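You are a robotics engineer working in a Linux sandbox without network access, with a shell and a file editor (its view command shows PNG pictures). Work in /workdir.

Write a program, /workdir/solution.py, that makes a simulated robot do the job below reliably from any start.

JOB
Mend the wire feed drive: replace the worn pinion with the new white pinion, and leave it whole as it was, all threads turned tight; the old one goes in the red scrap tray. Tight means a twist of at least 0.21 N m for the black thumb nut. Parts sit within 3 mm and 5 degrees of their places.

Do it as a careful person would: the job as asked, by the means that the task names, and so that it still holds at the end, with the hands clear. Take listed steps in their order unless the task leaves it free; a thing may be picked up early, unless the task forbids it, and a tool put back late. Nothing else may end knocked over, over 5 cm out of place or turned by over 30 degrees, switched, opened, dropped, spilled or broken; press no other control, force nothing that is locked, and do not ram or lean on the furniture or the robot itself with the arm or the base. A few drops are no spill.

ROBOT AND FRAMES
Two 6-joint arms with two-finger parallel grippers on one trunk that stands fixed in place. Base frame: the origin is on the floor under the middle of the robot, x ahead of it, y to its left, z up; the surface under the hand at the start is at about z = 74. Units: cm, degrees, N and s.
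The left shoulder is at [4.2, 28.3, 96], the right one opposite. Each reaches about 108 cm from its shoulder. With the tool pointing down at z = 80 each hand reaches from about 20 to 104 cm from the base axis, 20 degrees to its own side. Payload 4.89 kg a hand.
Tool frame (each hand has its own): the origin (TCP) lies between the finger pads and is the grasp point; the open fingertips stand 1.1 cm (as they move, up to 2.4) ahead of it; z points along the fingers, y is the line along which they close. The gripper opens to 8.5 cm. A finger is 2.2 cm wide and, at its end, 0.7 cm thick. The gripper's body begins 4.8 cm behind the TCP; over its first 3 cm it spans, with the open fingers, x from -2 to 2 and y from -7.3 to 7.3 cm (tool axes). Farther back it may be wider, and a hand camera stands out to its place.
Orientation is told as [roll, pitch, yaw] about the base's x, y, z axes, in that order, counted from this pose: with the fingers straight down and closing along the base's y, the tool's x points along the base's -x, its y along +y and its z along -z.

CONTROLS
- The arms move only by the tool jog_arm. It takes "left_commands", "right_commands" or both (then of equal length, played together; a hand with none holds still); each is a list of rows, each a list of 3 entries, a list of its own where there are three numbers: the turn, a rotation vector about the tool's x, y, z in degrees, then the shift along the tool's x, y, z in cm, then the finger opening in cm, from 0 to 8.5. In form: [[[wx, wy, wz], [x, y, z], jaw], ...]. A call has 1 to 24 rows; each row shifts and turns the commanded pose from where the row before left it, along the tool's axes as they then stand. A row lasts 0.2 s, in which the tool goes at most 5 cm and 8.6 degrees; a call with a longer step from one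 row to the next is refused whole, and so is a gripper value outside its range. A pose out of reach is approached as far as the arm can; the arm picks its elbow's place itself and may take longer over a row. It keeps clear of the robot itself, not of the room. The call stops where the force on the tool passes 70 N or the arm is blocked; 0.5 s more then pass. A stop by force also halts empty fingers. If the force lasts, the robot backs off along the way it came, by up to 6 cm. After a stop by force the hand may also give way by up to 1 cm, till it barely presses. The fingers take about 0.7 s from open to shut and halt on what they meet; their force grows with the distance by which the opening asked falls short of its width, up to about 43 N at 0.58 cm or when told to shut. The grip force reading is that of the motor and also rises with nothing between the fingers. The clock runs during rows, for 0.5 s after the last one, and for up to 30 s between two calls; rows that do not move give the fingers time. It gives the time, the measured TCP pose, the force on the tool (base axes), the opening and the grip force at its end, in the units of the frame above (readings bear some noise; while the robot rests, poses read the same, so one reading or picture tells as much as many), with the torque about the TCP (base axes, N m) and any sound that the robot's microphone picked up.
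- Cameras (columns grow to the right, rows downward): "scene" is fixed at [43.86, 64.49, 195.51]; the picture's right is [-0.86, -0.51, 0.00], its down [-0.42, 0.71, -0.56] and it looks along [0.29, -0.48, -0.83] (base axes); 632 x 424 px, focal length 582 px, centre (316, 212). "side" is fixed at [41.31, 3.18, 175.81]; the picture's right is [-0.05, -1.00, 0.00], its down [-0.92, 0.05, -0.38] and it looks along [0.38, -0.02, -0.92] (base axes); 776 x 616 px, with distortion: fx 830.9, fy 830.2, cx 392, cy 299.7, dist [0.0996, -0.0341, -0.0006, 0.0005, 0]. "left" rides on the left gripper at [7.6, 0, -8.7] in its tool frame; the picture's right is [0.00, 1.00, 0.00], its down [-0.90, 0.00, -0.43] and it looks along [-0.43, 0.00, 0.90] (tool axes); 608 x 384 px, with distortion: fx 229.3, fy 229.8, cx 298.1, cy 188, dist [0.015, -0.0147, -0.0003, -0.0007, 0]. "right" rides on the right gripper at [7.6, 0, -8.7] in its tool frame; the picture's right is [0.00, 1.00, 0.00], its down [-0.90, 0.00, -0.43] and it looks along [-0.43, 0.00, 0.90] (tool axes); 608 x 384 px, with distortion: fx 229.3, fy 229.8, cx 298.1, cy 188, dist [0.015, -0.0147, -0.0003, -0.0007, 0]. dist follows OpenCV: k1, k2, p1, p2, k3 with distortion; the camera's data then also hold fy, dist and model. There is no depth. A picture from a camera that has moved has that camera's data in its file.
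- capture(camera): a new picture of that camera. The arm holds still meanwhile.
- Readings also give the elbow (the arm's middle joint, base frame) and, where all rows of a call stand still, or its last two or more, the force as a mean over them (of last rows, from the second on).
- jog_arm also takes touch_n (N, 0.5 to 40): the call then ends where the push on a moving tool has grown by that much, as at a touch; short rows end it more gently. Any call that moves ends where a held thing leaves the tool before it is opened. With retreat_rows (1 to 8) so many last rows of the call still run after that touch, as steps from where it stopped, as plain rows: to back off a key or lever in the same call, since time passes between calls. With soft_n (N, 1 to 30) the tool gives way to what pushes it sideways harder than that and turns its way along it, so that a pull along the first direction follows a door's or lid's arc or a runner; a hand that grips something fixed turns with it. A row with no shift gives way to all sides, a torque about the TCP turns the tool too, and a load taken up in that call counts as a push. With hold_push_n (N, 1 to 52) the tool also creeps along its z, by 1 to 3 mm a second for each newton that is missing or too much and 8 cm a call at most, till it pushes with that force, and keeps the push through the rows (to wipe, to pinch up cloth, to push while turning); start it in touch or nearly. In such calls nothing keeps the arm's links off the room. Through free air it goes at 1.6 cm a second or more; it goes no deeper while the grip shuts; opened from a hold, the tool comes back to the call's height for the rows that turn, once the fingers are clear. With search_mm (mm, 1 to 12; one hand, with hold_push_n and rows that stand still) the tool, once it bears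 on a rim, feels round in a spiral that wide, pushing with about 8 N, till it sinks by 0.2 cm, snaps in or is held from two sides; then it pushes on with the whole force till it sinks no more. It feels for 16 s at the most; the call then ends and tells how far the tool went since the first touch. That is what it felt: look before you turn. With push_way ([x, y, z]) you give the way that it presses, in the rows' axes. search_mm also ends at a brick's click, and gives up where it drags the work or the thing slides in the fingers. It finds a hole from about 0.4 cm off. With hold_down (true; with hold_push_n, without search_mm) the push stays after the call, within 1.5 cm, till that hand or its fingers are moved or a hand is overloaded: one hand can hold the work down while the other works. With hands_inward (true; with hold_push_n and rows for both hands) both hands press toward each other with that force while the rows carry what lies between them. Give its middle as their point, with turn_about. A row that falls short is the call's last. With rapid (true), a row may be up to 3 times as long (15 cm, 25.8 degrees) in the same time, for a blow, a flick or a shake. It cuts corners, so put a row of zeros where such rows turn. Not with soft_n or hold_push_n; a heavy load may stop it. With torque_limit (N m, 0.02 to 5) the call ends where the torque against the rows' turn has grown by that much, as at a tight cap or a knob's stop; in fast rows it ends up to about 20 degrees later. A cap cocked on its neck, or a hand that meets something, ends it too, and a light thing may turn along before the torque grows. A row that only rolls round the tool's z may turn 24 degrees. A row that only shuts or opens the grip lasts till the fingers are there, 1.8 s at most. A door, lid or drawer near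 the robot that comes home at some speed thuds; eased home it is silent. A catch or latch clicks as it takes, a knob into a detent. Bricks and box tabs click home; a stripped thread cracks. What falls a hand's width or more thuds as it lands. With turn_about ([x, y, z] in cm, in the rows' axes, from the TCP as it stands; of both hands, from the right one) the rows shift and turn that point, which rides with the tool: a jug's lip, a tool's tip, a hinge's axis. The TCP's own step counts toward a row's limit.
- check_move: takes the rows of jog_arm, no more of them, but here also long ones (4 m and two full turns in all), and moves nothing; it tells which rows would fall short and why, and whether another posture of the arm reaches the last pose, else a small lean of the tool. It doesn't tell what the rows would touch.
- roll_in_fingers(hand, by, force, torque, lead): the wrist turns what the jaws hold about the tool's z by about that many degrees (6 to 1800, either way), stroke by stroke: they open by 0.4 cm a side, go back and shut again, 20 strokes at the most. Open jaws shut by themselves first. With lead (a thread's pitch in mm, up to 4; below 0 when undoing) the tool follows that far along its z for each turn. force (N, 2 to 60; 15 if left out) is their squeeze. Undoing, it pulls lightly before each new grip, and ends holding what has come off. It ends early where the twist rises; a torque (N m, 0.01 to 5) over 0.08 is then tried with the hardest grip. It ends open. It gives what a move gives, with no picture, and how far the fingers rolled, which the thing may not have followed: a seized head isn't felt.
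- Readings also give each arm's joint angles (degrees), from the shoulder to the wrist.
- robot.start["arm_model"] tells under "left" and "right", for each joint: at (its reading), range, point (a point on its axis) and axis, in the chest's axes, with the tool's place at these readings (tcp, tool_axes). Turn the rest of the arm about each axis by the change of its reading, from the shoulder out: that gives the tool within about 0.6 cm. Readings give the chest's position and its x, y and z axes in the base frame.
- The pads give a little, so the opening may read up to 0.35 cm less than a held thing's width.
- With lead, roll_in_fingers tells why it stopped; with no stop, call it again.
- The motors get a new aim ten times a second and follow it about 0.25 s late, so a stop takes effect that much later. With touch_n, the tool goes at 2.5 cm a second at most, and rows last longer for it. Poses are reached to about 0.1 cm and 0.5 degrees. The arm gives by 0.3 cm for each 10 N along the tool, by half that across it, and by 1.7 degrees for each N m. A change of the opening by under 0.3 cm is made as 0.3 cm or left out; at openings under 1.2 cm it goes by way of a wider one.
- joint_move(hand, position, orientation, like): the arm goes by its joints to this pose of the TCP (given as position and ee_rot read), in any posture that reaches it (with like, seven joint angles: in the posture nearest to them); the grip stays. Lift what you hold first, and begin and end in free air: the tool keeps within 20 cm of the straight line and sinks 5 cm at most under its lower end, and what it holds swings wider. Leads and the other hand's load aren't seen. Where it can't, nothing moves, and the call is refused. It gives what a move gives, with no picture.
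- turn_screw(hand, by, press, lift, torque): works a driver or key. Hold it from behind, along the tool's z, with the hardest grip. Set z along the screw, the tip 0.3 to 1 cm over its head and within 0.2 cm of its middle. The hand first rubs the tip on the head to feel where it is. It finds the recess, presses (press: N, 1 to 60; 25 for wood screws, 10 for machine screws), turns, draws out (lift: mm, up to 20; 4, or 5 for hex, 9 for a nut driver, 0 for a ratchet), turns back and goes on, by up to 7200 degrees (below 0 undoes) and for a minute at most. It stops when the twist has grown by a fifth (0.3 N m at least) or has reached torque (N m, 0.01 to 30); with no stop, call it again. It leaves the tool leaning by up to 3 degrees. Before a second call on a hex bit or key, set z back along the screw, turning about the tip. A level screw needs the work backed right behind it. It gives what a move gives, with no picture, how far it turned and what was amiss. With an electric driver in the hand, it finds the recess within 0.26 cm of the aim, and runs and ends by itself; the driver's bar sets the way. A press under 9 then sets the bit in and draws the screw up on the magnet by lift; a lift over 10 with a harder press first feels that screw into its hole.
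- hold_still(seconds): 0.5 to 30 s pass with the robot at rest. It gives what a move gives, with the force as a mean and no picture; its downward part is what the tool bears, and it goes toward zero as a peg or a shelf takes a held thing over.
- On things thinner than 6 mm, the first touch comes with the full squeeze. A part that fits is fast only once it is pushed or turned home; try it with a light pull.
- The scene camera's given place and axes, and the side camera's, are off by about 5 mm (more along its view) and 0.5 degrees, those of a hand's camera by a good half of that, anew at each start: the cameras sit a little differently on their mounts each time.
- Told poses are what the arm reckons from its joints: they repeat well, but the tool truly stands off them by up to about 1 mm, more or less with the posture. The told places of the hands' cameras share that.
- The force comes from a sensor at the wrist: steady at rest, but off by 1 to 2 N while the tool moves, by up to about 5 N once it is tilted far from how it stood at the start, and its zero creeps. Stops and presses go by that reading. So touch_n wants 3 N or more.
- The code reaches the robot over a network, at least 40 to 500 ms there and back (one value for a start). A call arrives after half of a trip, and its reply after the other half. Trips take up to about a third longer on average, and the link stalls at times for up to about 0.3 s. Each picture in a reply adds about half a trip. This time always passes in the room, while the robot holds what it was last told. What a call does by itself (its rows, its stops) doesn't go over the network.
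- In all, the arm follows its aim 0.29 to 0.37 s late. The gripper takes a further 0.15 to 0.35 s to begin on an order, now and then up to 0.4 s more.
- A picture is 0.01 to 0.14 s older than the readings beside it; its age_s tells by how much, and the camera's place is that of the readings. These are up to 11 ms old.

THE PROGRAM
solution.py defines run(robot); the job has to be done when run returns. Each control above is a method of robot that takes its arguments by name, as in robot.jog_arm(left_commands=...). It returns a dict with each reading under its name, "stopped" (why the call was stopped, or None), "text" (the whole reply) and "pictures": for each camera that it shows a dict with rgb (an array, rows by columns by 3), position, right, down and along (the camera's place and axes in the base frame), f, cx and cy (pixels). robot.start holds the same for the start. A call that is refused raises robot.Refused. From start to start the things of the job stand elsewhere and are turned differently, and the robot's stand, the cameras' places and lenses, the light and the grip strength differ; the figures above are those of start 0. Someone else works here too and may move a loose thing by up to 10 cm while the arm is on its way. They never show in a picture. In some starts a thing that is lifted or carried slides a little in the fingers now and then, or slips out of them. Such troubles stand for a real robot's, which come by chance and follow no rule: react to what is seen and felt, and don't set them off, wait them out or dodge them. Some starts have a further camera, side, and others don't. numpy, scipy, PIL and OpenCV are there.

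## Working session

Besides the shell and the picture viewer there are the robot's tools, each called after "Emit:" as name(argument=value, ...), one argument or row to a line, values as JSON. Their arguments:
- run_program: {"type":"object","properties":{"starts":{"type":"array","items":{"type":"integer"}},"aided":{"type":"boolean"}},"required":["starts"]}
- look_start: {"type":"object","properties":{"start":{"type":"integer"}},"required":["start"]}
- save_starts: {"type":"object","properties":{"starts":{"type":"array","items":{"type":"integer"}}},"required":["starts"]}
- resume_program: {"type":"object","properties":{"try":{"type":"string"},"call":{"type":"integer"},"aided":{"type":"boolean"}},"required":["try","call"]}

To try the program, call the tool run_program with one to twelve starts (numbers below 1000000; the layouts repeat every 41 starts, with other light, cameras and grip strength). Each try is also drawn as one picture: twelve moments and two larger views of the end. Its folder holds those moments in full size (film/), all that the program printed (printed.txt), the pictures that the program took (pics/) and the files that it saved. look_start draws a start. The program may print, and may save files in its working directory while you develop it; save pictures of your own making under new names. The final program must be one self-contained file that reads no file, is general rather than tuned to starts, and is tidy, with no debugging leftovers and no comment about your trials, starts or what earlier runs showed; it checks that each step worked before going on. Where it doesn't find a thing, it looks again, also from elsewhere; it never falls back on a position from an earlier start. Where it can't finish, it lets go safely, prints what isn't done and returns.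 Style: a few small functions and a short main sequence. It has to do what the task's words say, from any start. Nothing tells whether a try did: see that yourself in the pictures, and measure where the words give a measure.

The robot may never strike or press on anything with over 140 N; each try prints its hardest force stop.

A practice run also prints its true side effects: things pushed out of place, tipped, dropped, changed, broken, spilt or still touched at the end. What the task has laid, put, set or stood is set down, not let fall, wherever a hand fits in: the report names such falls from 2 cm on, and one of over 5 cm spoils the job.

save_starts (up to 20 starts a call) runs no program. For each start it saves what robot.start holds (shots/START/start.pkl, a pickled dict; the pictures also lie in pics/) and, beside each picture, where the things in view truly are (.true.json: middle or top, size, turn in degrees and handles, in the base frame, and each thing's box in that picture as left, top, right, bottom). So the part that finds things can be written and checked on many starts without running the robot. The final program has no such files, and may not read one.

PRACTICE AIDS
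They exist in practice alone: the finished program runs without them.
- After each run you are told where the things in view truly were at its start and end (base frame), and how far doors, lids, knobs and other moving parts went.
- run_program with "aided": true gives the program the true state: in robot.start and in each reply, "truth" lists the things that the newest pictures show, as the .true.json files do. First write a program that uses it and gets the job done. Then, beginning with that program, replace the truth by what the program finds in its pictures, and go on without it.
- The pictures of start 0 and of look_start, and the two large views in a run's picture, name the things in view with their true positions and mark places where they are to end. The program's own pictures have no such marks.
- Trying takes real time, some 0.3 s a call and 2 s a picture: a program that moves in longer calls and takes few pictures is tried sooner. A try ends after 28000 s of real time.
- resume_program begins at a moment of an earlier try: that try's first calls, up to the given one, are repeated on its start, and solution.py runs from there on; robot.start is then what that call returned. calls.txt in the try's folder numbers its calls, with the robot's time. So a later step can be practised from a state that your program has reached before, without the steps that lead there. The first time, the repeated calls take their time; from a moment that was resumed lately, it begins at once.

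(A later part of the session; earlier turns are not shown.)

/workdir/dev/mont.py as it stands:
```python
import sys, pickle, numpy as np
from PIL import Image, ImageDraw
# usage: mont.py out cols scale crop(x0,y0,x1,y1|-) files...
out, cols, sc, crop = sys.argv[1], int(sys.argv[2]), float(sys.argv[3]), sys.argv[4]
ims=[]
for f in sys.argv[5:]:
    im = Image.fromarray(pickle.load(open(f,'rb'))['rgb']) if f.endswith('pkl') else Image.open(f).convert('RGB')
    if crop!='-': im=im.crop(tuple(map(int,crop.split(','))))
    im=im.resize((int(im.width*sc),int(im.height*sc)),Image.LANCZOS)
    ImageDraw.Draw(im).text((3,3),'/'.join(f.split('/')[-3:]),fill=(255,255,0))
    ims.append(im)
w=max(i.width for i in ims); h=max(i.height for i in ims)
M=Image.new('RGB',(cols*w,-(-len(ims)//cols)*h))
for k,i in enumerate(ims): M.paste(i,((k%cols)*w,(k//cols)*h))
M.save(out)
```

View /workdir/v/a.png

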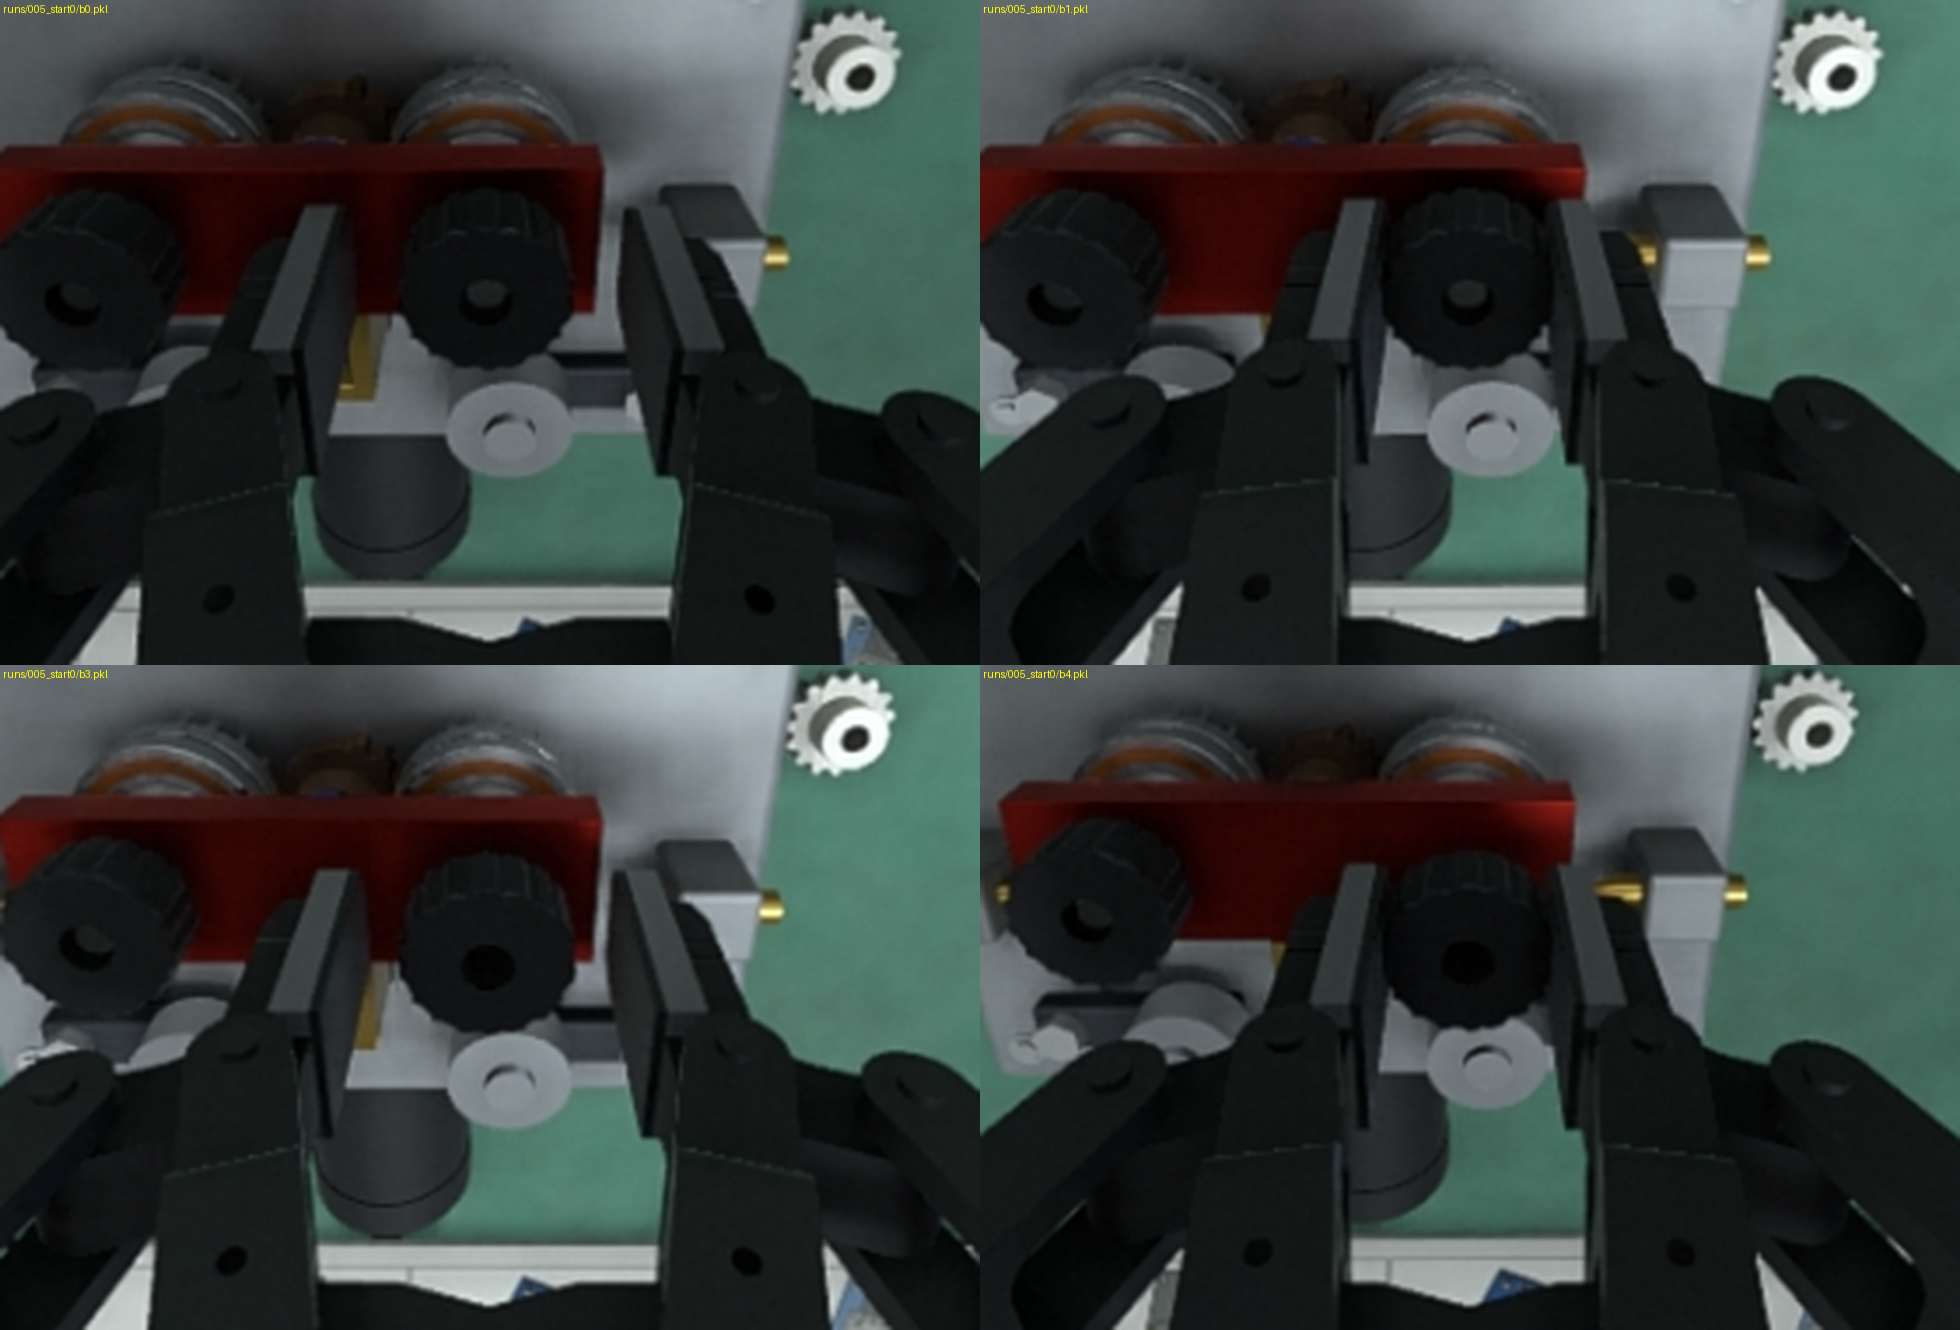

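```bash
cd /workdir; cat > dev/base.py <<'EOF'
import numpy as np, cv2, pickle, time
from scipy.spatial.transform import Rotation as Rot
np.set_printoptions(precision=3, suppress=True, linewidth=200)
R0 = np.diag([-1.0, 1.0, -1.0])
def ori(yaw=0, pitch=0, roll=0):
    return Rot.from_euler('xyz', [roll, pitch, yaw], degrees=True).as_matrix() @ R0
class Arm:
    def __init__(s, robot, side):
        s.robot, s.side = robot, side
        s.take(robot.start); s.jaw = min(8.5,s.width); s.sync()
    def sync(s):
        s.cp, s.cR = s.p.copy(), s.R.copy()
    def take(s, r):
        s.r = r
        s.p = np.array(r[s.side+'_position'], float)
        e = r[s.side+'_ee_rot']; s.R = ori(e[2], e[1], e[0])
        s.width = r[s.side+'_grip_width']; s.force = np.array(r[s.side+'_force']); s.torque=np.array(r[s.side+'_wrist_torque'])
        return r
    def say(s, tag=''):
        r=s.r
        extra={k:v for k,v in r.items() if not k.startswith(('left','right','chest')) and k not in ('text','time','truth','pictures','stopped','arm_model')}
        print(tag, 't', r['time'], 'p', s.p, 'err', s.p-s.cp, 'rot', r[s.side+'_ee_rot'], 'F', s.force, 'T', s.torque, 'w', s.width, 'g', r[s.side+'_grasp_force'], r['stopped'] or '', extra or '', flush=True)
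    def jog(s, rows, **kw):
        for w,d,j in rows:
            s.cp = s.cp + s.cR @ np.array(d); s.cR = s.cR @ Rot.from_rotvec(w, degrees=True).as_matrix()
        r = s.take(s.robot.jog_arm(**{s.side+'_commands': rows}, **kw))
        if r['stopped'] or 'hold_push_n' in kw or 'soft_n' in kw: s.sync()
        return r
    def rows(s, p, R=None, jaw=None, step=4.0, turn=8.0, ease=True):
        R = s.cR if R is None else R
        if jaw is not None: s.jaw = jaw
        d = np.array(p, float) - s.cp
        w = Rot.from_matrix(s.cR.T @ R).as_rotvec(degrees=True)
        n = int(max(1, np.ceil(np.linalg.norm(d)/step), np.ceil(np.linalg.norm(w)/turn)))
        parts = np.array([1.0]*n + ([0.5,0.2,0.0] if ease else [])); parts/=parts.sum()
        out = []; Rk = s.cR
        for k in parts:
            out.append([(w*k).tolist(), (Rk.T @ d*k).tolist(), float(min(8.5,s.jaw))])
            Rk = Rk @ Rot.from_rotvec(w*k, degrees=True).as_matrix()
        return out
    def move(s, p, R=None, jaw=None, step=4.0, turn=8.0, ease=True, **kw):
        rows = s.rows(p, R, jaw, step, turn, ease)
        for i in range(0, len(rows), 24):
            r = s.jog(rows[i:i+24], **kw)
            if r['stopped']: break
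        return r
    def z(s, z, **kw):
        return s.move([s.cp[0], s.cp[1], z], **kw)
    def grip(s, jaw):
        s.jaw = jaw
        return s.jog([[[0,0,0],[0,0,0],jaw]])
    def still(s, n=2, **kw):
        return s.jog([[[0,0,0],[0,0,0],s.jaw]]*n, **kw)
    def snap(s, name, cam=None):
        r = s.robot.capture(camera=cam or s.side)
        pic = dict(r['pictures'][cam or s.side]); pic['p']=s.p; pic['R']=s.R; pic['width']=s.width; pic['truth']=r.get('truth'); pic['joints']=s.r[s.side+'_joint angles']
        pickle.dump(pic, open(name+'.pkl','wb')); s.truth=r.get('truth')
        return pic
def things(r, name):
    return [(t['centre'],t['yaw'],t['tilt']) for t in (r['truth'] if isinstance(r,dict) else r) if name in t['name']]
EOF
cat > dev/e3.py <<'EOF'
C = np.array([77.,10,0])
def park(a, xy, z, name, open_to):
    a.z(95, step=1.0); a.say(name+' lifted'); a.snap(name+'_held')
    a.move([xy[0],xy[1],95]); a.z(z+1.0); a.say('above'); a.snap(name+'_held2')
    a.z(z-0.6, step=0.1, ease=False, touch_n=4); a.say('touch'); a.still(); a.say('still')
    a.grip(open_to); a.say('open'); a.snap(name+'_put')
    a.z(a.cp[2]+3); a.say('up3'); a.snap(name+'_table'); print(things(a.truth, name[:3]))
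    a.z(95)
def survey(a, name):
    a.move(C+[0,0,95], ori(90)); 
    a.move(C+[0,3,90], ori(90), jaw=8.5); a.snap(name+'_s90')
    a.move(C+[2,0,90], ori(0)); a.snap(name+'_s0')
    a.z(95)
def run(robot):
    t0=time.time()
    a = Arm(robot, 'left')
    for k,dy in enumerate((3.2,-3.2)):
        a.move(C+[0,dy,95], ori(0), jaw=4.5); a.z(88.0); a.say('at')
        for j in range(3):
            a.take(robot.roll_in_fingers(hand='left', by=-1800, force=30, lead=-1.25)); a.say('roll'); a.sync()
            if a.width<2.9: break
        a.jaw=0
        park(a, (62, 6+8*k), 88-11.4, 'thumb%d'%k, 4.5)
        a.say('sync'); a.sync()
    print('real', time.time()-t0)
    survey(a,'bar')
    a.move(C+[0,0,95], ori(90), jaw=4.5); a.z(86.9); a.say('at'); a.snap('bar_at'); a.grip(0); a.say('grip'); a.snap('bar_grip')
    park(a, (54,10), 86.9-10.4, 'bar', 4.5)
    survey(a,'roller')
    for k,dy in enumerate((3.2,-3.2)):
        a.move(C+[0,dy,95], ori(90), jaw=3.6); a.z(85.75); a.say('at'); a.snap('roller%d_at'%k); a.grip(0); a.say('grip'); a.snap('roller%d_grip'%k)
        park(a, (62, 22+8*k), 85.75-7.9, 'roller%d'%k, 3.6)
    survey(a,'guide')
    a.move(C+[-6,0,95], ori(0)); a.move(C+[-6,0,88], ori(0,-30)); a.snap('guide_front');a.z(95)
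    a.move(C+[2,-6,95], ori(90)); a.move(C+[2,-6,90], ori(90,-30)); a.snap('guide_side');a.z(95)
    a.move(C+[0,0,95], ori(0))
    print('real', time.time()-t0)
EOF
cat dev/base.py dev/e3.py > solution.py
```

```text
(no output)
```

Emit:
run_program(
  starts=[0],
  aided=true,
)

```text
start 0: the program ran to its end; ended at 576 s after 112 calls; force stops 0; side effects: none; picture: runs/006_start0/film.png
truly, at the start (base frame, cm): white pinion middle [77.7, 23.9, 74.9], turned 141.0 degrees; brass wire guide middle [79.9, 10.0, 83.1], turned -90.0 degrees; red bearing bar middle [77.0, 10.0, 84.9], turned -90.0 degrees; steel feed roller middle [77.0, 13.2, 83.1], turned -90.0 degrees; steel feed roller middle [77.0, 6.8, 83.1], turned -90.0 degrees; black thumb nut middle [77.0, 13.2, 86.2], turned -90.0 degrees; black thumb nut middle [77.0, 6.8, 86.2], turned -90.0 degrees; worn pinion middle [77.0, 10.0, 82.0], turned -90.0 degrees; scrap top [80.0, -22.0, 74.4], turned -90.0 degrees; red scrap tray middle [80.0, -22.0, 75.5], turned -90.0 degrees
truly, at the end (base frame, cm): white pinion middle [77.7, 23.9, 74.9], turned 141.0 degrees; brass wire guide middle [79.9, 10.0, 83.1], turned -90.0 degrees; red bearing bar middle [64.7, 9.8, 74.5], turned -94.0 degrees; steel feed roller middle [61.9, 21.9, 75.2], turned -90.0 degrees; steel feed roller middle [62.6, 30.0, 75.2], turned -90.0 degrees; blue pinion cap middle [77.0, 10.0, 83.6], turned -90.0 degrees; black thumb nut middle [60.8, 6.1, 74.8], turned 68.0 degrees; black thumb nut middle [60.6, 14.2, 74.8], turned 34.0 degrees; worn pinion middle [77.0, 10.0, 82.0], turned -90.0 degrees; scrap top [80.0, -22.0, 74.4], turned -90.0 degrees; red scrap tray middle [80.0, -22.0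, 75.5], turned -90.0 degrees; leaflet middle [111.1, 16.8, 87.3], turned -90.0 degrees
0.   -0.02] w 2.28 g 42.8 stopped in row 12 (left hand): the force on the tool changed by as much as was asked; the commanded pose now lies on the row's line, as far along as the tool got {'stopped in row 12 (left hand)': "the force on the tool changed by as much as was asked; the commanded pose now lies on the row's line, as far along as the tool got"}
still t 514.8 p [61.96 22.04 77.88] err [0. 0. 0.] rot [-0.2, 0.2, 90.1] F [ 0.1 -0.1  0.4] T [-0.01 -0.02 -0.02] w 2.28 g 43.0  
open t 516.3 p [61.96 22.04 77.88] err [0. 0. 0.] rot [-0.2, 0.2, 90.1] F [ 0.3 -0.2  0.4] T [ 0.01  0.03 -0.01] w 3.63 g 0.0  
up3 t 518.2 p [61.95 22.05 80.87] err [-0.01  0.01 -0.01] rot [-0.2, 0.2, 90.1] F [ 0.1 -0.2  0. ] T [ 0.02 -0.01 -0.03] w 3.63 g 0.1  
[([61.9, 21.9, 75.2], -90.0, 0), ([77.0, 6.8, 83.1], -90.0, 0)]
at t 525.6 p [76.96  6.76 85.67] err [-0.04 -0.04 -0.08] rot [0.0, 0.0, 90.1] F [0.7 0.1 0.5] T [-0.03  0.05  0.  ] w 3.63 g 0.4  
grip t 527.4 p [76.96  6.75 85.79] err [-0.04 -0.05  0.04] rot [0.0, 0.0, 90.1] F [-0.8  0.   3.9] T [0.03 0.01 0.  ] w 2.28 g 43.0  
roller1 lifted t 531.2 p [76.94  6.74 94.87] err [-0.06 -0.06 -0.13] rot [0.0, 0.0, 90.1] F [ 0.3 -0.2 -0.7] T [ 0.02  0.03 -0.01] w 2.28 g 42.7  
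above t 536.3 p [62.   29.98 79.39] err [0. 0. 0.] rot [0.1, 0.0, 90.1] F [ 0.4 -0.1  0.6] T [-0.01  0.03 -0.01] w 0.0 g 30.7 stopped in row 7 (left hand): the held thing left the tool; the commanded pose is now the measured one {'stopped in row 7 (left hand)': 'the held thing left the tool; the commanded pose is now the measured one'}
touch t 539.0 p [62.01 29.94 78.87] err [0. 0. 0.] rot [0.0, 0.0, 90.1] F [ 0.3 -0.8  1.7] T [0.09 0.06 0.01] w 0.0 g 31.7 stopped in row 8 (left hand): the force on the tool changed by as much as was asked; the commanded pose now lies on the row's line, as far along as the tool got {'stopped in row 8 (left hand)': "the force on the tool changed by as much as was asked; the commanded pose now lies on the row's line, as far along as the tool got"}
still t 540.2 p [62.01 29.93 78.87] err [ 0.   -0.01  0.  ] rot [0.0, 0.0, 90.1] F [ 0.4 -0.6  0.9] T [0.08 0.07 0.  ] w 0.0 g 31.5  
open t 541.7 p [62.01 29.93 78.86] err [ 0.   -0.01 -0.01] rot [0.0, 0.0, 90.1] F [ 0.1 -0.6  0.7] T [0.07 0.01 0.  ] w 3.6 g 0.1  
up3 t 543.6 p [62.02 29.95 81.88] err [0.01 0.01 0.01] rot [0.0, 0.0, 90.1] F [-0.3 -0.4  0.1] T [ 0.04 -0.06 -0.03] w 3.6 g 0.1  
[([61.9, 21.9, 75.2], -90.0, 0), ([62.6, 30.0, 75.2], -90.0, 0)]
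real 521.4170820713043
```

```bash
cd /workdir; D=$(ls -d runs/* | tail -1); cut -c1-250 $D/printed.txt | head -42; tail -1 $D/calls.txt
```

```text
at t 4.8 p [77.   13.19 88.04] err [ 0.   -0.01  0.04] rot [0.0, -0.1, 0.0] F [0.6 0.4 0.6] T [-0.06  0.08  0.02] w 4.52 g 0.1  
roll t 74.5 p [77.01 13.13 88.44] err [ 0.01 -0.07  0.44] rot [-0.6, -0.1, 139.6] F [0.3 0.2 0.5] T [-0.04  0.04  0.  ] w 4.16 g 0.1  {'fingers rolled': -860.0, 'strokes': 6}
roll t 141.2 p [77.03 13.13 88.74] err [0.02 0.   0.3 ] rot [0.0, -0.2, 140.0] F [ 0.3 -0.1  0.3] T [ 0.    0.04 -0.01] w 4.16 g 0.1  {'fingers rolled': -720.0, 'strokes': 5}
roll t 203.3 p [77.   13.16 89.45] err [-0.03  0.03  0.71] rot [0.5, 0.4, 139.9] F [-0.1  0.1 -0.1] T [-0.02 -0.04 -0.04] w 2.81 g 42.8 it has come off its thread and is still held {'fingers rolled': -720.0, 'strokes': 5}
thumb0 lifted t 205.9 p [76.99 13.17 95.02] err [-0.01  0.01  0.02] rot [0.5, 0.4, 139.9] F [-0.1  0.2 -0.1] T [-0.04 -0.01 -0.01] w 2.81 g 43.2  
above t 211.1 p [62.06  5.91 77.61] err [ 0.06 -0.09  0.01] rot [0.5, 0.4, 139.9] F [ 0.1 -0.2  0.4] T [0.02 0.03 0.01] w 2.81 g 42.6  
touch t 214.6 p [62.04  5.91 76.76] err [0. 0. 0.] rot [0.5, 0.4, 139.9] F [-0.1  0.1  1.4] T [-0.03 -0.02  0.01] w 2.81 g 42.8 stopped in row 13 (left hand): the force on the tool changed by as much as was asked; the commanded pose now lies on the r
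still t 215.9 p [62.04  5.91 76.77] err [0.   0.   0.01] rot [0.5, 0.4, 139.9] F [-0.3  0.1  0.5] T [-0.01 -0.04  0.02] w 2.81 g 42.9  
open t 217.3 p [62.04  5.92 76.76] err [0.   0.01 0.  ] rot [0.5, 0.4, 139.9] F [0.  0.2 0.5] T [-0.03  0.01  0.02] w 4.49 g 0.0  
up3 t 219.3 p [62.04  5.91 79.76] err [0. 0. 0.] rot [0.5, 0.4, 139.9] F [0.1 0.1 0.3] T [-0.03  0.03 -0.02] w 4.49 g 0.0  
[([62.0, 5.9, 74.8], 50.0, 0), ([77.0, 6.8, 86.2], -90.0, 0)]
sync t 221.8 p [62.04  5.93 94.94] err [ 0.    0.02 -0.06] rot [0.5, 0.4, 139.9] F [-0.1  0.   0.1] T [-0.03 -0.01 -0.02] w 4.49 g 0.0  
at t 228.7 p [77.    6.78 88.08] err [ 0.   -0.02  0.08] rot [0.1, 0.2, 0.3] F [-0.2 -0.1  0.6] T [ 0.01 -0.03  0.01] w 4.49 g 0.1  
roll t 297.8 p [76.97  6.73 88.48] err [-0.03 -0.07  0.48] rot [-0.6, -0.2, 130.0] F [-0.2 -0.3  0.6] T [ 0.03 -0.04 -0.02] w 4.16 g 0.1  {'fingers rolled': -850.0, 'strokes': 6}
roll t 363.7 p [77.04  6.69 88.77] err [ 0.07 -0.04  0.29] rot [0.4, -0.6, 130.3] F [-0.3 -0.5 -0.1] T [ 0.05 -0.05 -0.01] w 4.16 g 0.1  {'fingers rolled': -720.0, 'strokes': 5}
roll t 426.1 p [77.03  6.75 89.49] err [-0.01  0.06  0.72] rot [0.1, -0.1, 129.6] F [-0.2  0.  -0.2] T [-0.01 -0.03 -0.03] w 2.81 g 42.4 it has come off its thread and is still held {'fingers rolled': -720.0, 'strokes': 5}
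thumb1 lifted t 428.7 p [77.04  6.76 94.96] err [ 0.01  0.01 -0.04] rot [0.1, -0.1, 129.6] F [-0.1 -0.5 -0.2] T [ 0.06 -0.02 -0.02] w 2.81 g 43.0  
above t 433.9 p [62.03 14.   77.6 ] err [ 0.03 -0.   -0.  ] rot [0.2, -0.1, 129.6] F [-0.1 -0.2  0.5] T [ 0.01 -0.02  0.  ] w 2.81 g 42.4  
touch t 437.2 p [62.04 13.98 76.78] err [0. 0. 0.] rot [0.2, -0.1, 129.6] F [ 0.1 -0.2  0.9] T [-0.01  0.02  0.01] w 2.81 g 43.2 stopped in row 11 (left hand): the force on the tool changed by as much as was asked; the commanded pose now lies on the 
still t 438.4 p [62.05 13.98 76.78] err [0.01 0.   0.  ] rot [0.1, -0.1, 129.6] F [ 0.  -0.1  0.7] T [-0.01  0.01 -0.01] w 2.81 g 42.7  
open t 439.9 p [62.05 13.98 76.78] err [0.01 0.   0.  ] rot [0.2, -0.1, 129.6] F [ 0.  -0.4  0.5] T [0.03 0.   0.  ] w 4.49 g 0.1  
up3 t 441.8 p [62.07 13.97 79.8 ] err [ 0.03 -0.01  0.02] rot [0.1, -0.1, 129.6] F [-0.1 -0.1 -0.3] T [-0.01 -0.05 -0.03] w 4.49 g 0.0  
[([62.0, 5.9, 74.8], 50.0, 0), ([62.0, 14.0, 74.8], 39.0, 0)]
sync t 444.4 p [62.03 13.98 95.04] err [-0.01  0.    0.04] rot [0.1, -0.1, 129.6] F [ 0.  -0.1  0.2] T [ 0.   -0.01 -0.02] w 4.49 g 0.1  
real 403.35054993629456
at t 461.0 p [77.   10.04 86.82] err [ 0.    0.04 -0.08] rot [0.0, 0.1, 90.0] F [ 0.  -0.5  0.6] T [ 0.09 -0.04  0.01] w 4.49 g 0.0  
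grip t 463.0 p [76.99 10.03 86.83] err [-0.01  0.03 -0.07] rot [0.0, 0.1, 90.0] F [-0.3 -0.1  0.7] T [ 0.03 -0.04  0.01] w 3.0 g 42.6  
bar lifted t 466.5 p [76.94 10.03 95.  ] err [-0.06  0.03 -0.  ] rot [0.0, 0.1, 90.0] F [ 0.2 -0.3 -0.7] T [ 0.04  0.01 -0.03] w 3.0 g 43.1  
above t 471.1 p [58.86 10.05 77.49] err [ 0.01  0.01 -0.01] rot [0.0, 0.1, 90.0] F [-0.1 -0.3  0.7] T [ 0.04 -0.02  0.02] w 0.0 g 34.5  
touch t 475.1 p [58.86 10.02 76.46] err [0. 0. 0.] rot [0.0, 0.0, 90.0] F [-0.3  0.   0.8] T [-0.01 -0.06  0.  ] w 0.0 g 34.7 stopped in row 14 (left hand): the force on the tool changed by as much as was asked; the commanded pose now lies on the row
still t 476.3 p [58.87 10.02 76.46] err [0.01 0.   0.  ] rot [0.0, 0.1, 90.0] F [-0.1 -0.2  0.6] T [ 0.   -0.02  0.01] w 0.0 g 34.7  
open t 478.1 p [58.85 10.02 76.5 ] err [-0.01  0.    0.04] rot [0.0, 0.1, 90.0] F [-0.3  0.1  0.5] T [-0.04 -0.05  0.  ] w 4.55 g 0.0  
up3 t 480.1 p [58.82 10.03 79.44] err [-0.04  0.01 -0.02] rot [0.0, 0.1, 90.0] F [-0.3 -0.2  0. ] T [ 0.03 -0.04 -0.02] w 4.55 g 0.0  
[([64.7, 9.8, 74.5], -94.0, 0)]
at t 499.1 p [76.93 13.28 85.74] err [-0.07  0.08 -0.01] rot [-0.1, 0.2, 90.1] F [ 0.2 -0.2  0.9] T [ 0.02  0.01 -0.01] w 3.63 g 0.1  
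grip t 501.1 p [76.97 13.3  85.82] err [-0.03  0.1   0.07] rot [-0.2, 0.2, 90.1] F [ 1.7 -0.2  2.2] T [ 0.03 -0.05  0.01] w 2.28 g 42.9  
roller0 lifted t 504.8 p [76.92 13.3  95.01] err [-0.08  0.1   0.01] rot [-0.1, 0.2, 90.1] F [ 0.1 -0.2 -1.3] T [ 0.01  0.   -0.03] w 2.28 g 42.5  
above t 510.1 p [61.94 22.01 78.82] err [-0.06  0.01 -0.03] rot [-0.1, 0.2, 90.1] F [ 0.1 -0.3 -1.1] T [ 0.03 -0.01  0.  ] w 2.28 g 42.6  
touch t 513.6 p [61.96 22.04 77.88] err [0. 0. 0.] rot [-0.2, 0.2, 90.1] F [ 0.3 -0.3  0.6] T [ 0.01  0.   -0.02] w 2.28 g 42.8 stopped in row 12 (left hand): the force on the tool changed by as much as was asked; the commanded pose now lies on the r
still t 514.8 p [61.96 22.04 77.88] err [0. 0. 0.] rot [-0.2, 0.2, 90.1] F [ 0.1 -0.1  0.4] T [-0.01 -0.02 -0.02] w 2.28 g 43.0  
open t 516.3 p [61.96 22.04 77.88] err [0. 0. 0.] rot [-0.2, 0.2, 90.1] F [ 0.3 -0.2  0.4] T [ 0.01  0.03 -0.01] w 3.63 g 0.0  
up3 t 518.2 p [61.95 22.05 80.87] err [-0.01  0.01 -0.01] rot [-0.2, 0.2, 90.1] F [ 0.1 -0.2  0. ] T [ 0.02 -0.01 -0.03] w 3.63 g 0.1  
112 576.4 s jog_arm
```

```bash
cd /workdir; D=runs/006_start0; python3 dev/mont.py v/a.png 2 2.6 120,60,480,320 $D/roller_s90.pkl $D/roller_s0.pkl $D/guide_s90.pkl $D/guide_s0.pkl $D/guide_front.pkl $D/guide_side.pkl; python3 dev/mont.py v/b.png 3 2.6 180,120,420,320 $D/bar_at.pkl $D/bar_grip.pkl $D/bar_held.pkl $D/roller0_grip.pkl $D/roller0_held.pkl $D/roller0_held2.pkl $D/roller1_grip.pkl $D/roller1_held.pkl $D/roller1_held2.pkl
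```

```text
(no output)
```

View /workdir/v/a.png

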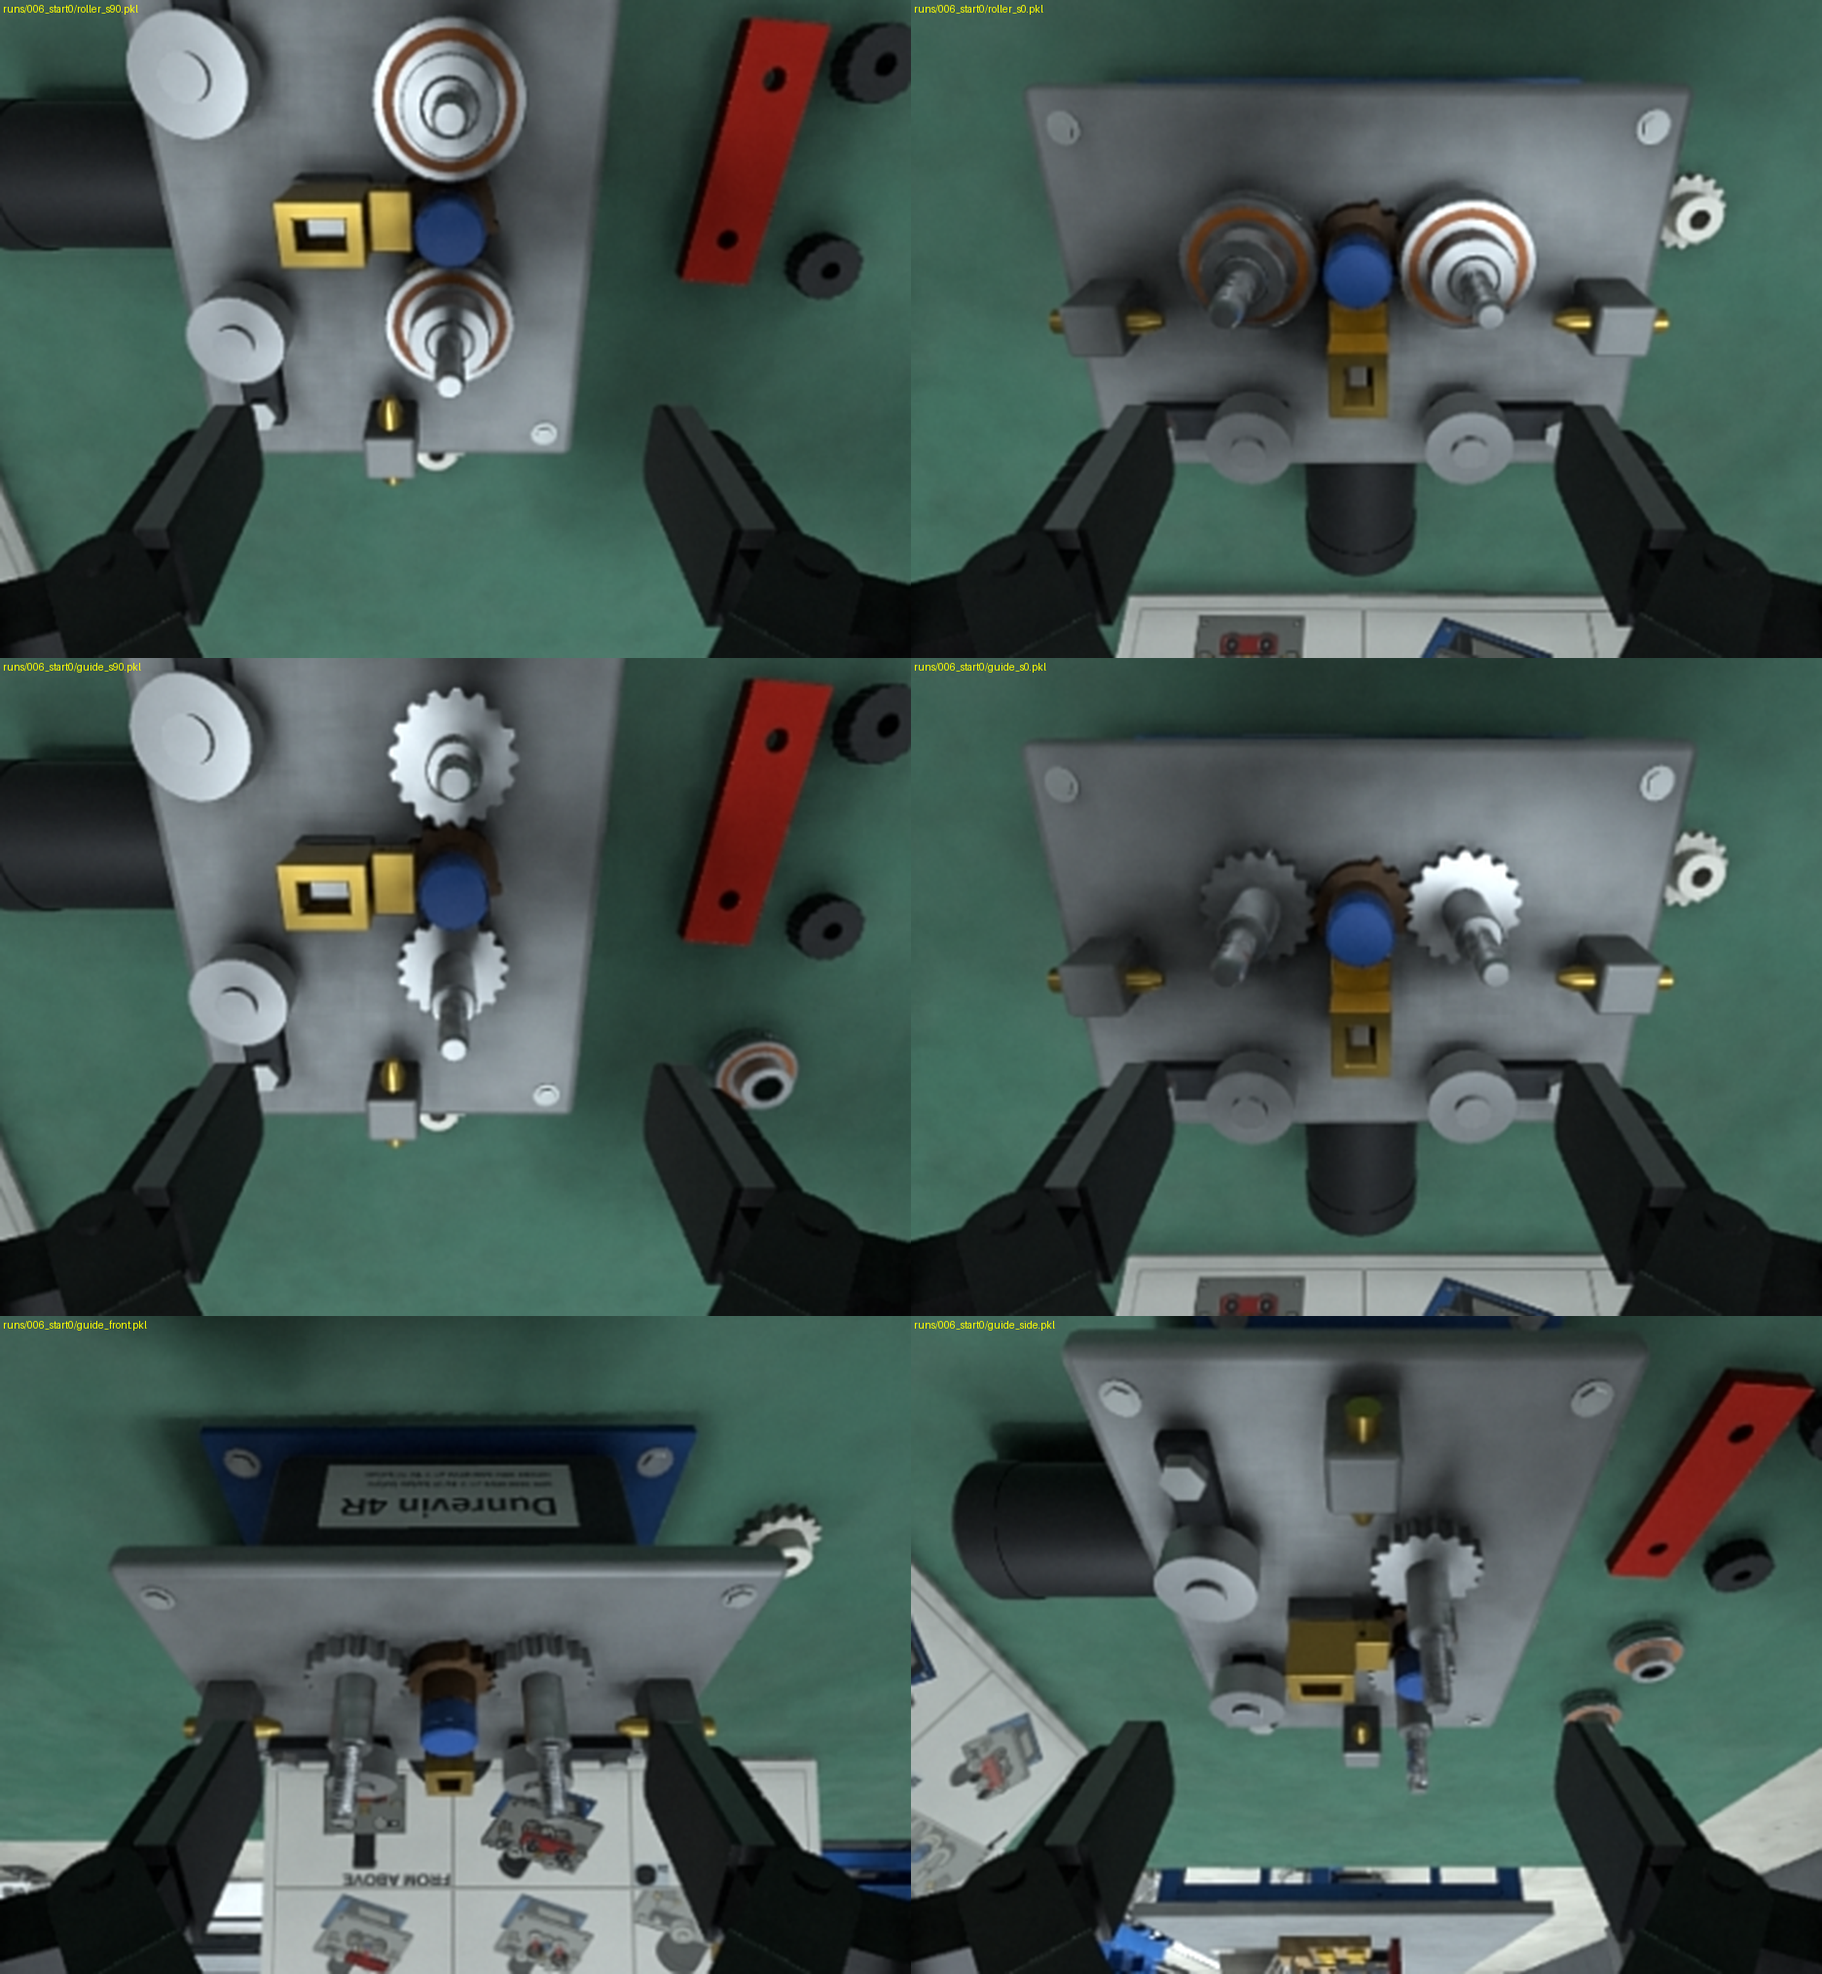

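View /workdir/v/b.png

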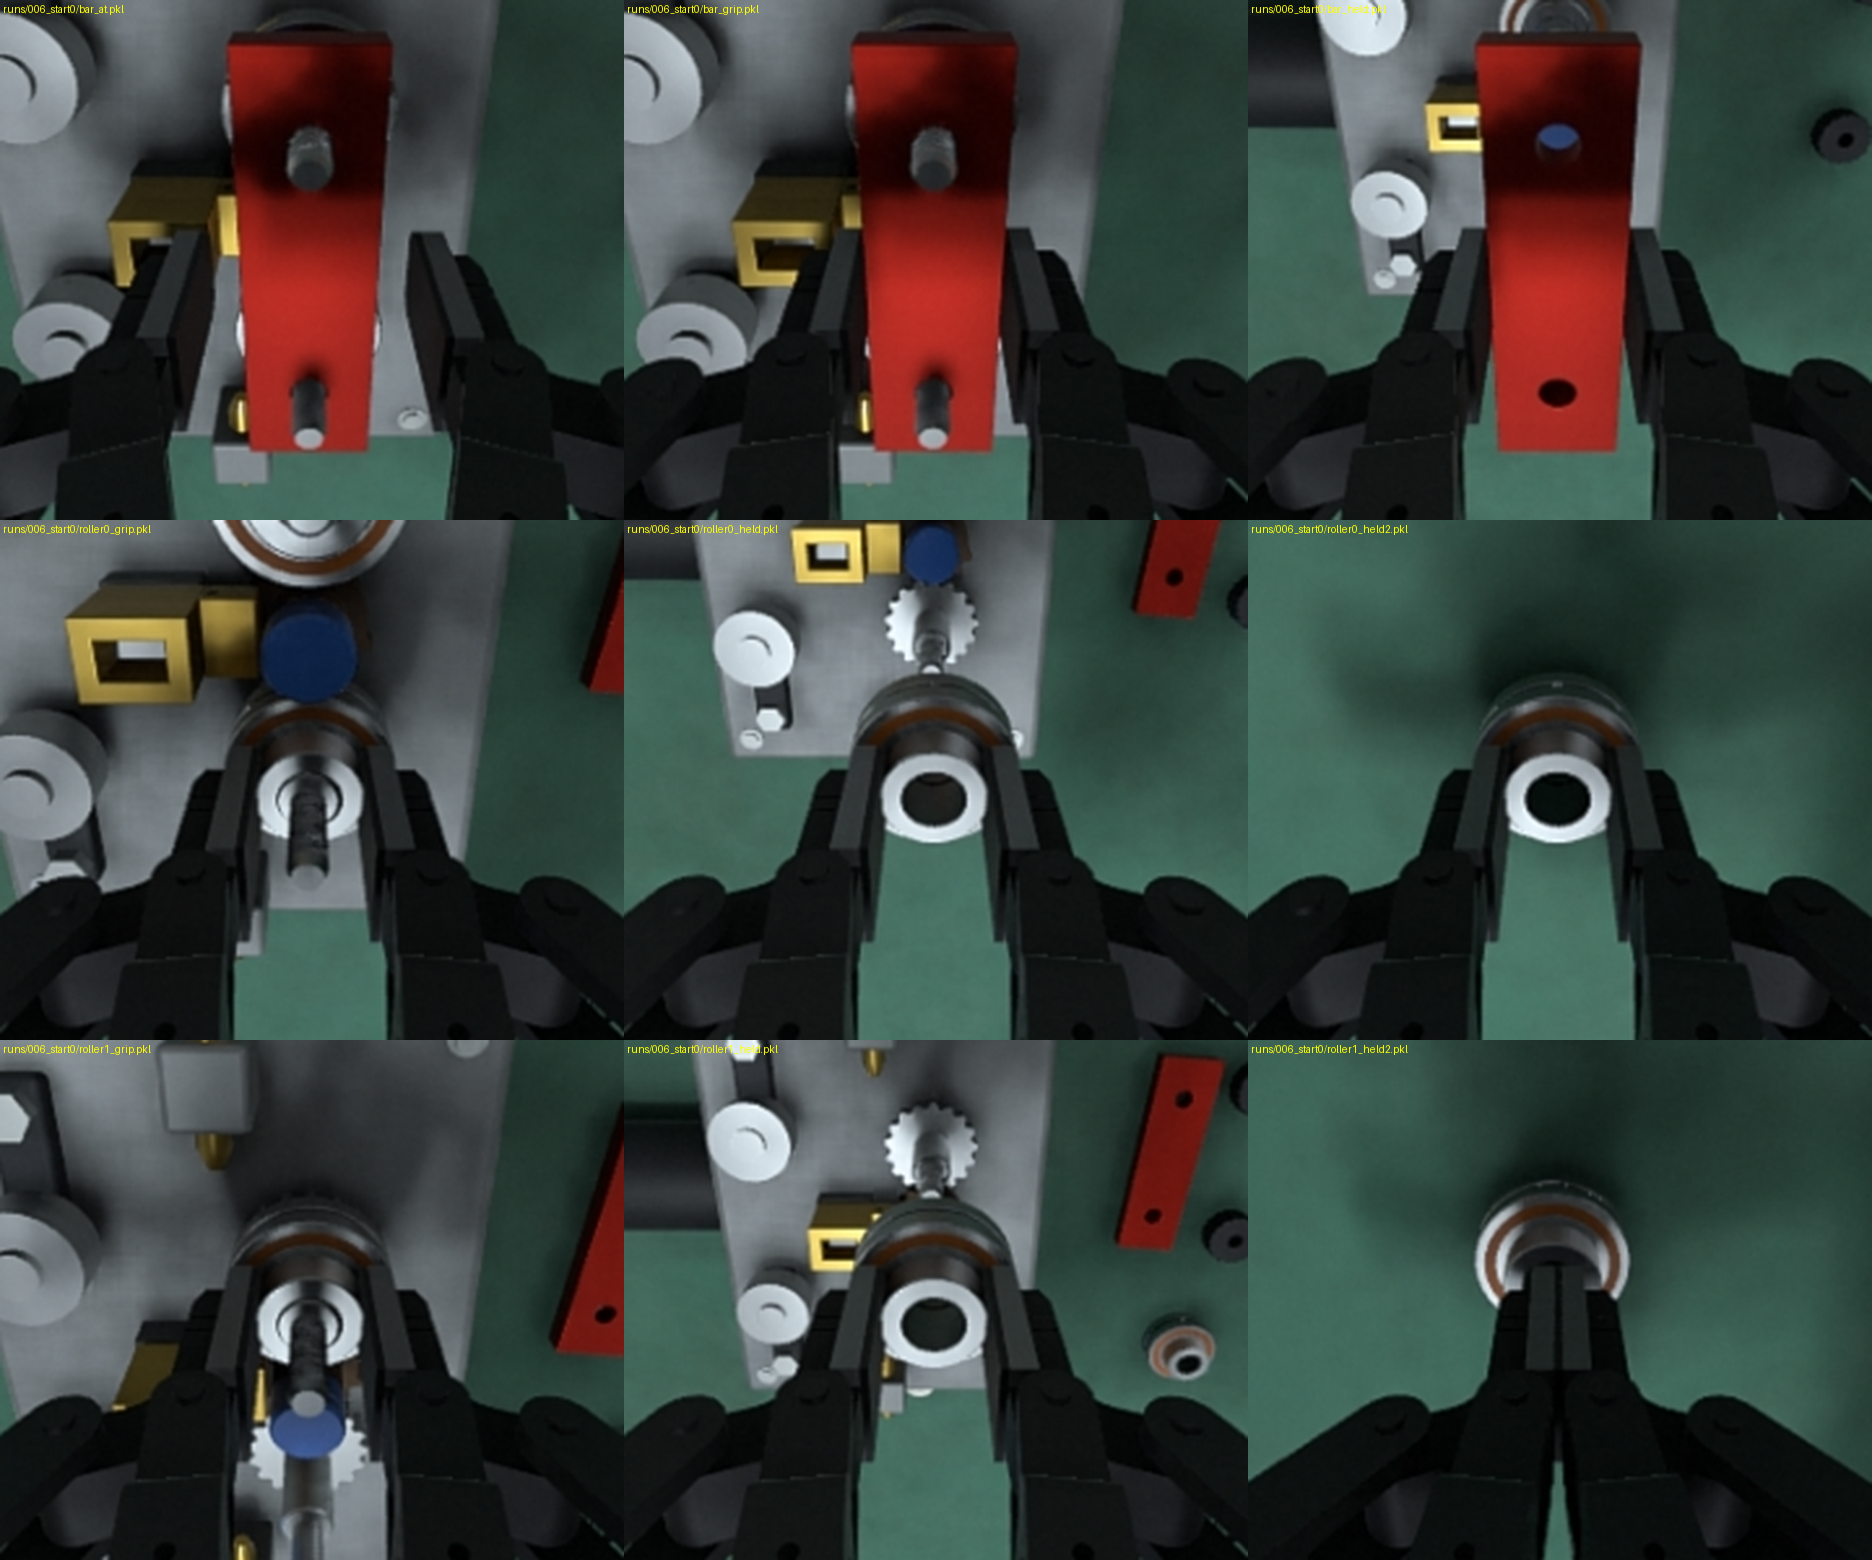

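```bash
cd /workdir; python3 - <<'EOF'
s=open('dev/base.py').read()
s=s.replace("r['stopped'] or '', extra or ''","(r['stopped'] or '')[:110], {k:v for k,v in extra.items() if not k.startswith('stopped')} or ''")
open('dev/base.py','w').write(s)
EOF
cat > dev/e4.py <<'EOF'
C = np.array([77.,10,0])
def park(a, xy, z, name, open_to, key):
    a.z(90, step=1.0); a.say(name+' lifted'); a.snap(name+'_held')
    a.move([xy[0],xy[1],90], step=2.5); a.say('over'); a.z(z+1.0, step=2.5); a.say('above'); a.snap(name+'_held2')
    a.z(z-0.6, step=0.1, ease=False, touch_n=4); a.say('touch')
    a.grip(open_to); a.snap(name+'_put')
    a.z(a.cp[2]+3); a.snap(name+'_table'); print(things(a.truth, key))
    a.z(92)
def survey(a, name):
    a.move(C+[0,0,92], ori(90)); 
    a.move(C+[0,3,90], ori(90), jaw=8.5); a.snap(name+'_s90')
    a.move(C+[0,7.5,89], ori(90)); a.snap(name+'_t90')
    a.move(C+[2,0,90], ori(0)); a.snap(name+'_s0')
    a.z(92)
def run(robot):
    a = Arm(robot, 'left')
    a.move(C+[3.4,0,92], ori(0), jaw=3.0); a.z(85.0); a.say('at'); a.snap('guide_at'); a.grip(0); a.say('grip'); a.snap('guide_grip')
    park(a, (55,20), 85-8.0, 'guide', 3.0, 'guide')
    survey(a,'cap')
    a.move(C+[0,0,92], ori(90), jaw=2.8); a.z(85.5); a.say('at'); a.snap('cap_at'); a.grip(0); a.say('grip'); a.snap('cap_grip')
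    for k in range(8):
        a.z(a.cp[2]+0.15); a.say('pull')
    park(a, (55,28), 85.5-9.0, 'cap', 2.8, 'cap')
    survey(a,'worn')
    a.move(C+[0,0,92], ori(90), jaw=2.8); a.z(84.4); a.say('at'); a.snap('worn_at'); a.grip(0); a.say('grip'); a.snap('worn_grip')
    a.z(85.4); a.say('pull')
    park(a, (55,0), 84.4-7.1, 'worn', 2.8, 'worn')
    survey(a,'bare')
    a.move(C+[-6,0,92], ori(0)); a.move(C+[-6,0,88], ori(0,-30)); a.snap('bare_front');a.z(95)
    a.move(C+[2,-6,95], ori(90)); a.move(C+[2,-6,90], ori(90,-30)); a.snap('bare_side');a.z(95)
    a.move([77.7,23.9,95], ori(-90), jaw=3.0); a.move([77.7,23.9-3,86], ori(-90)); a.snap('white_top'); a.move([77.7,23.9,84]); a.z(77.3); a.snap('white_at')
    a.grip(0); a.say('grip'); a.snap('white_grip'); a.z(90); a.snap('white_held'); a.say('held')
EOF
cat dev/base.py dev/e4.py > solution.py
```

```text
(no output)
```

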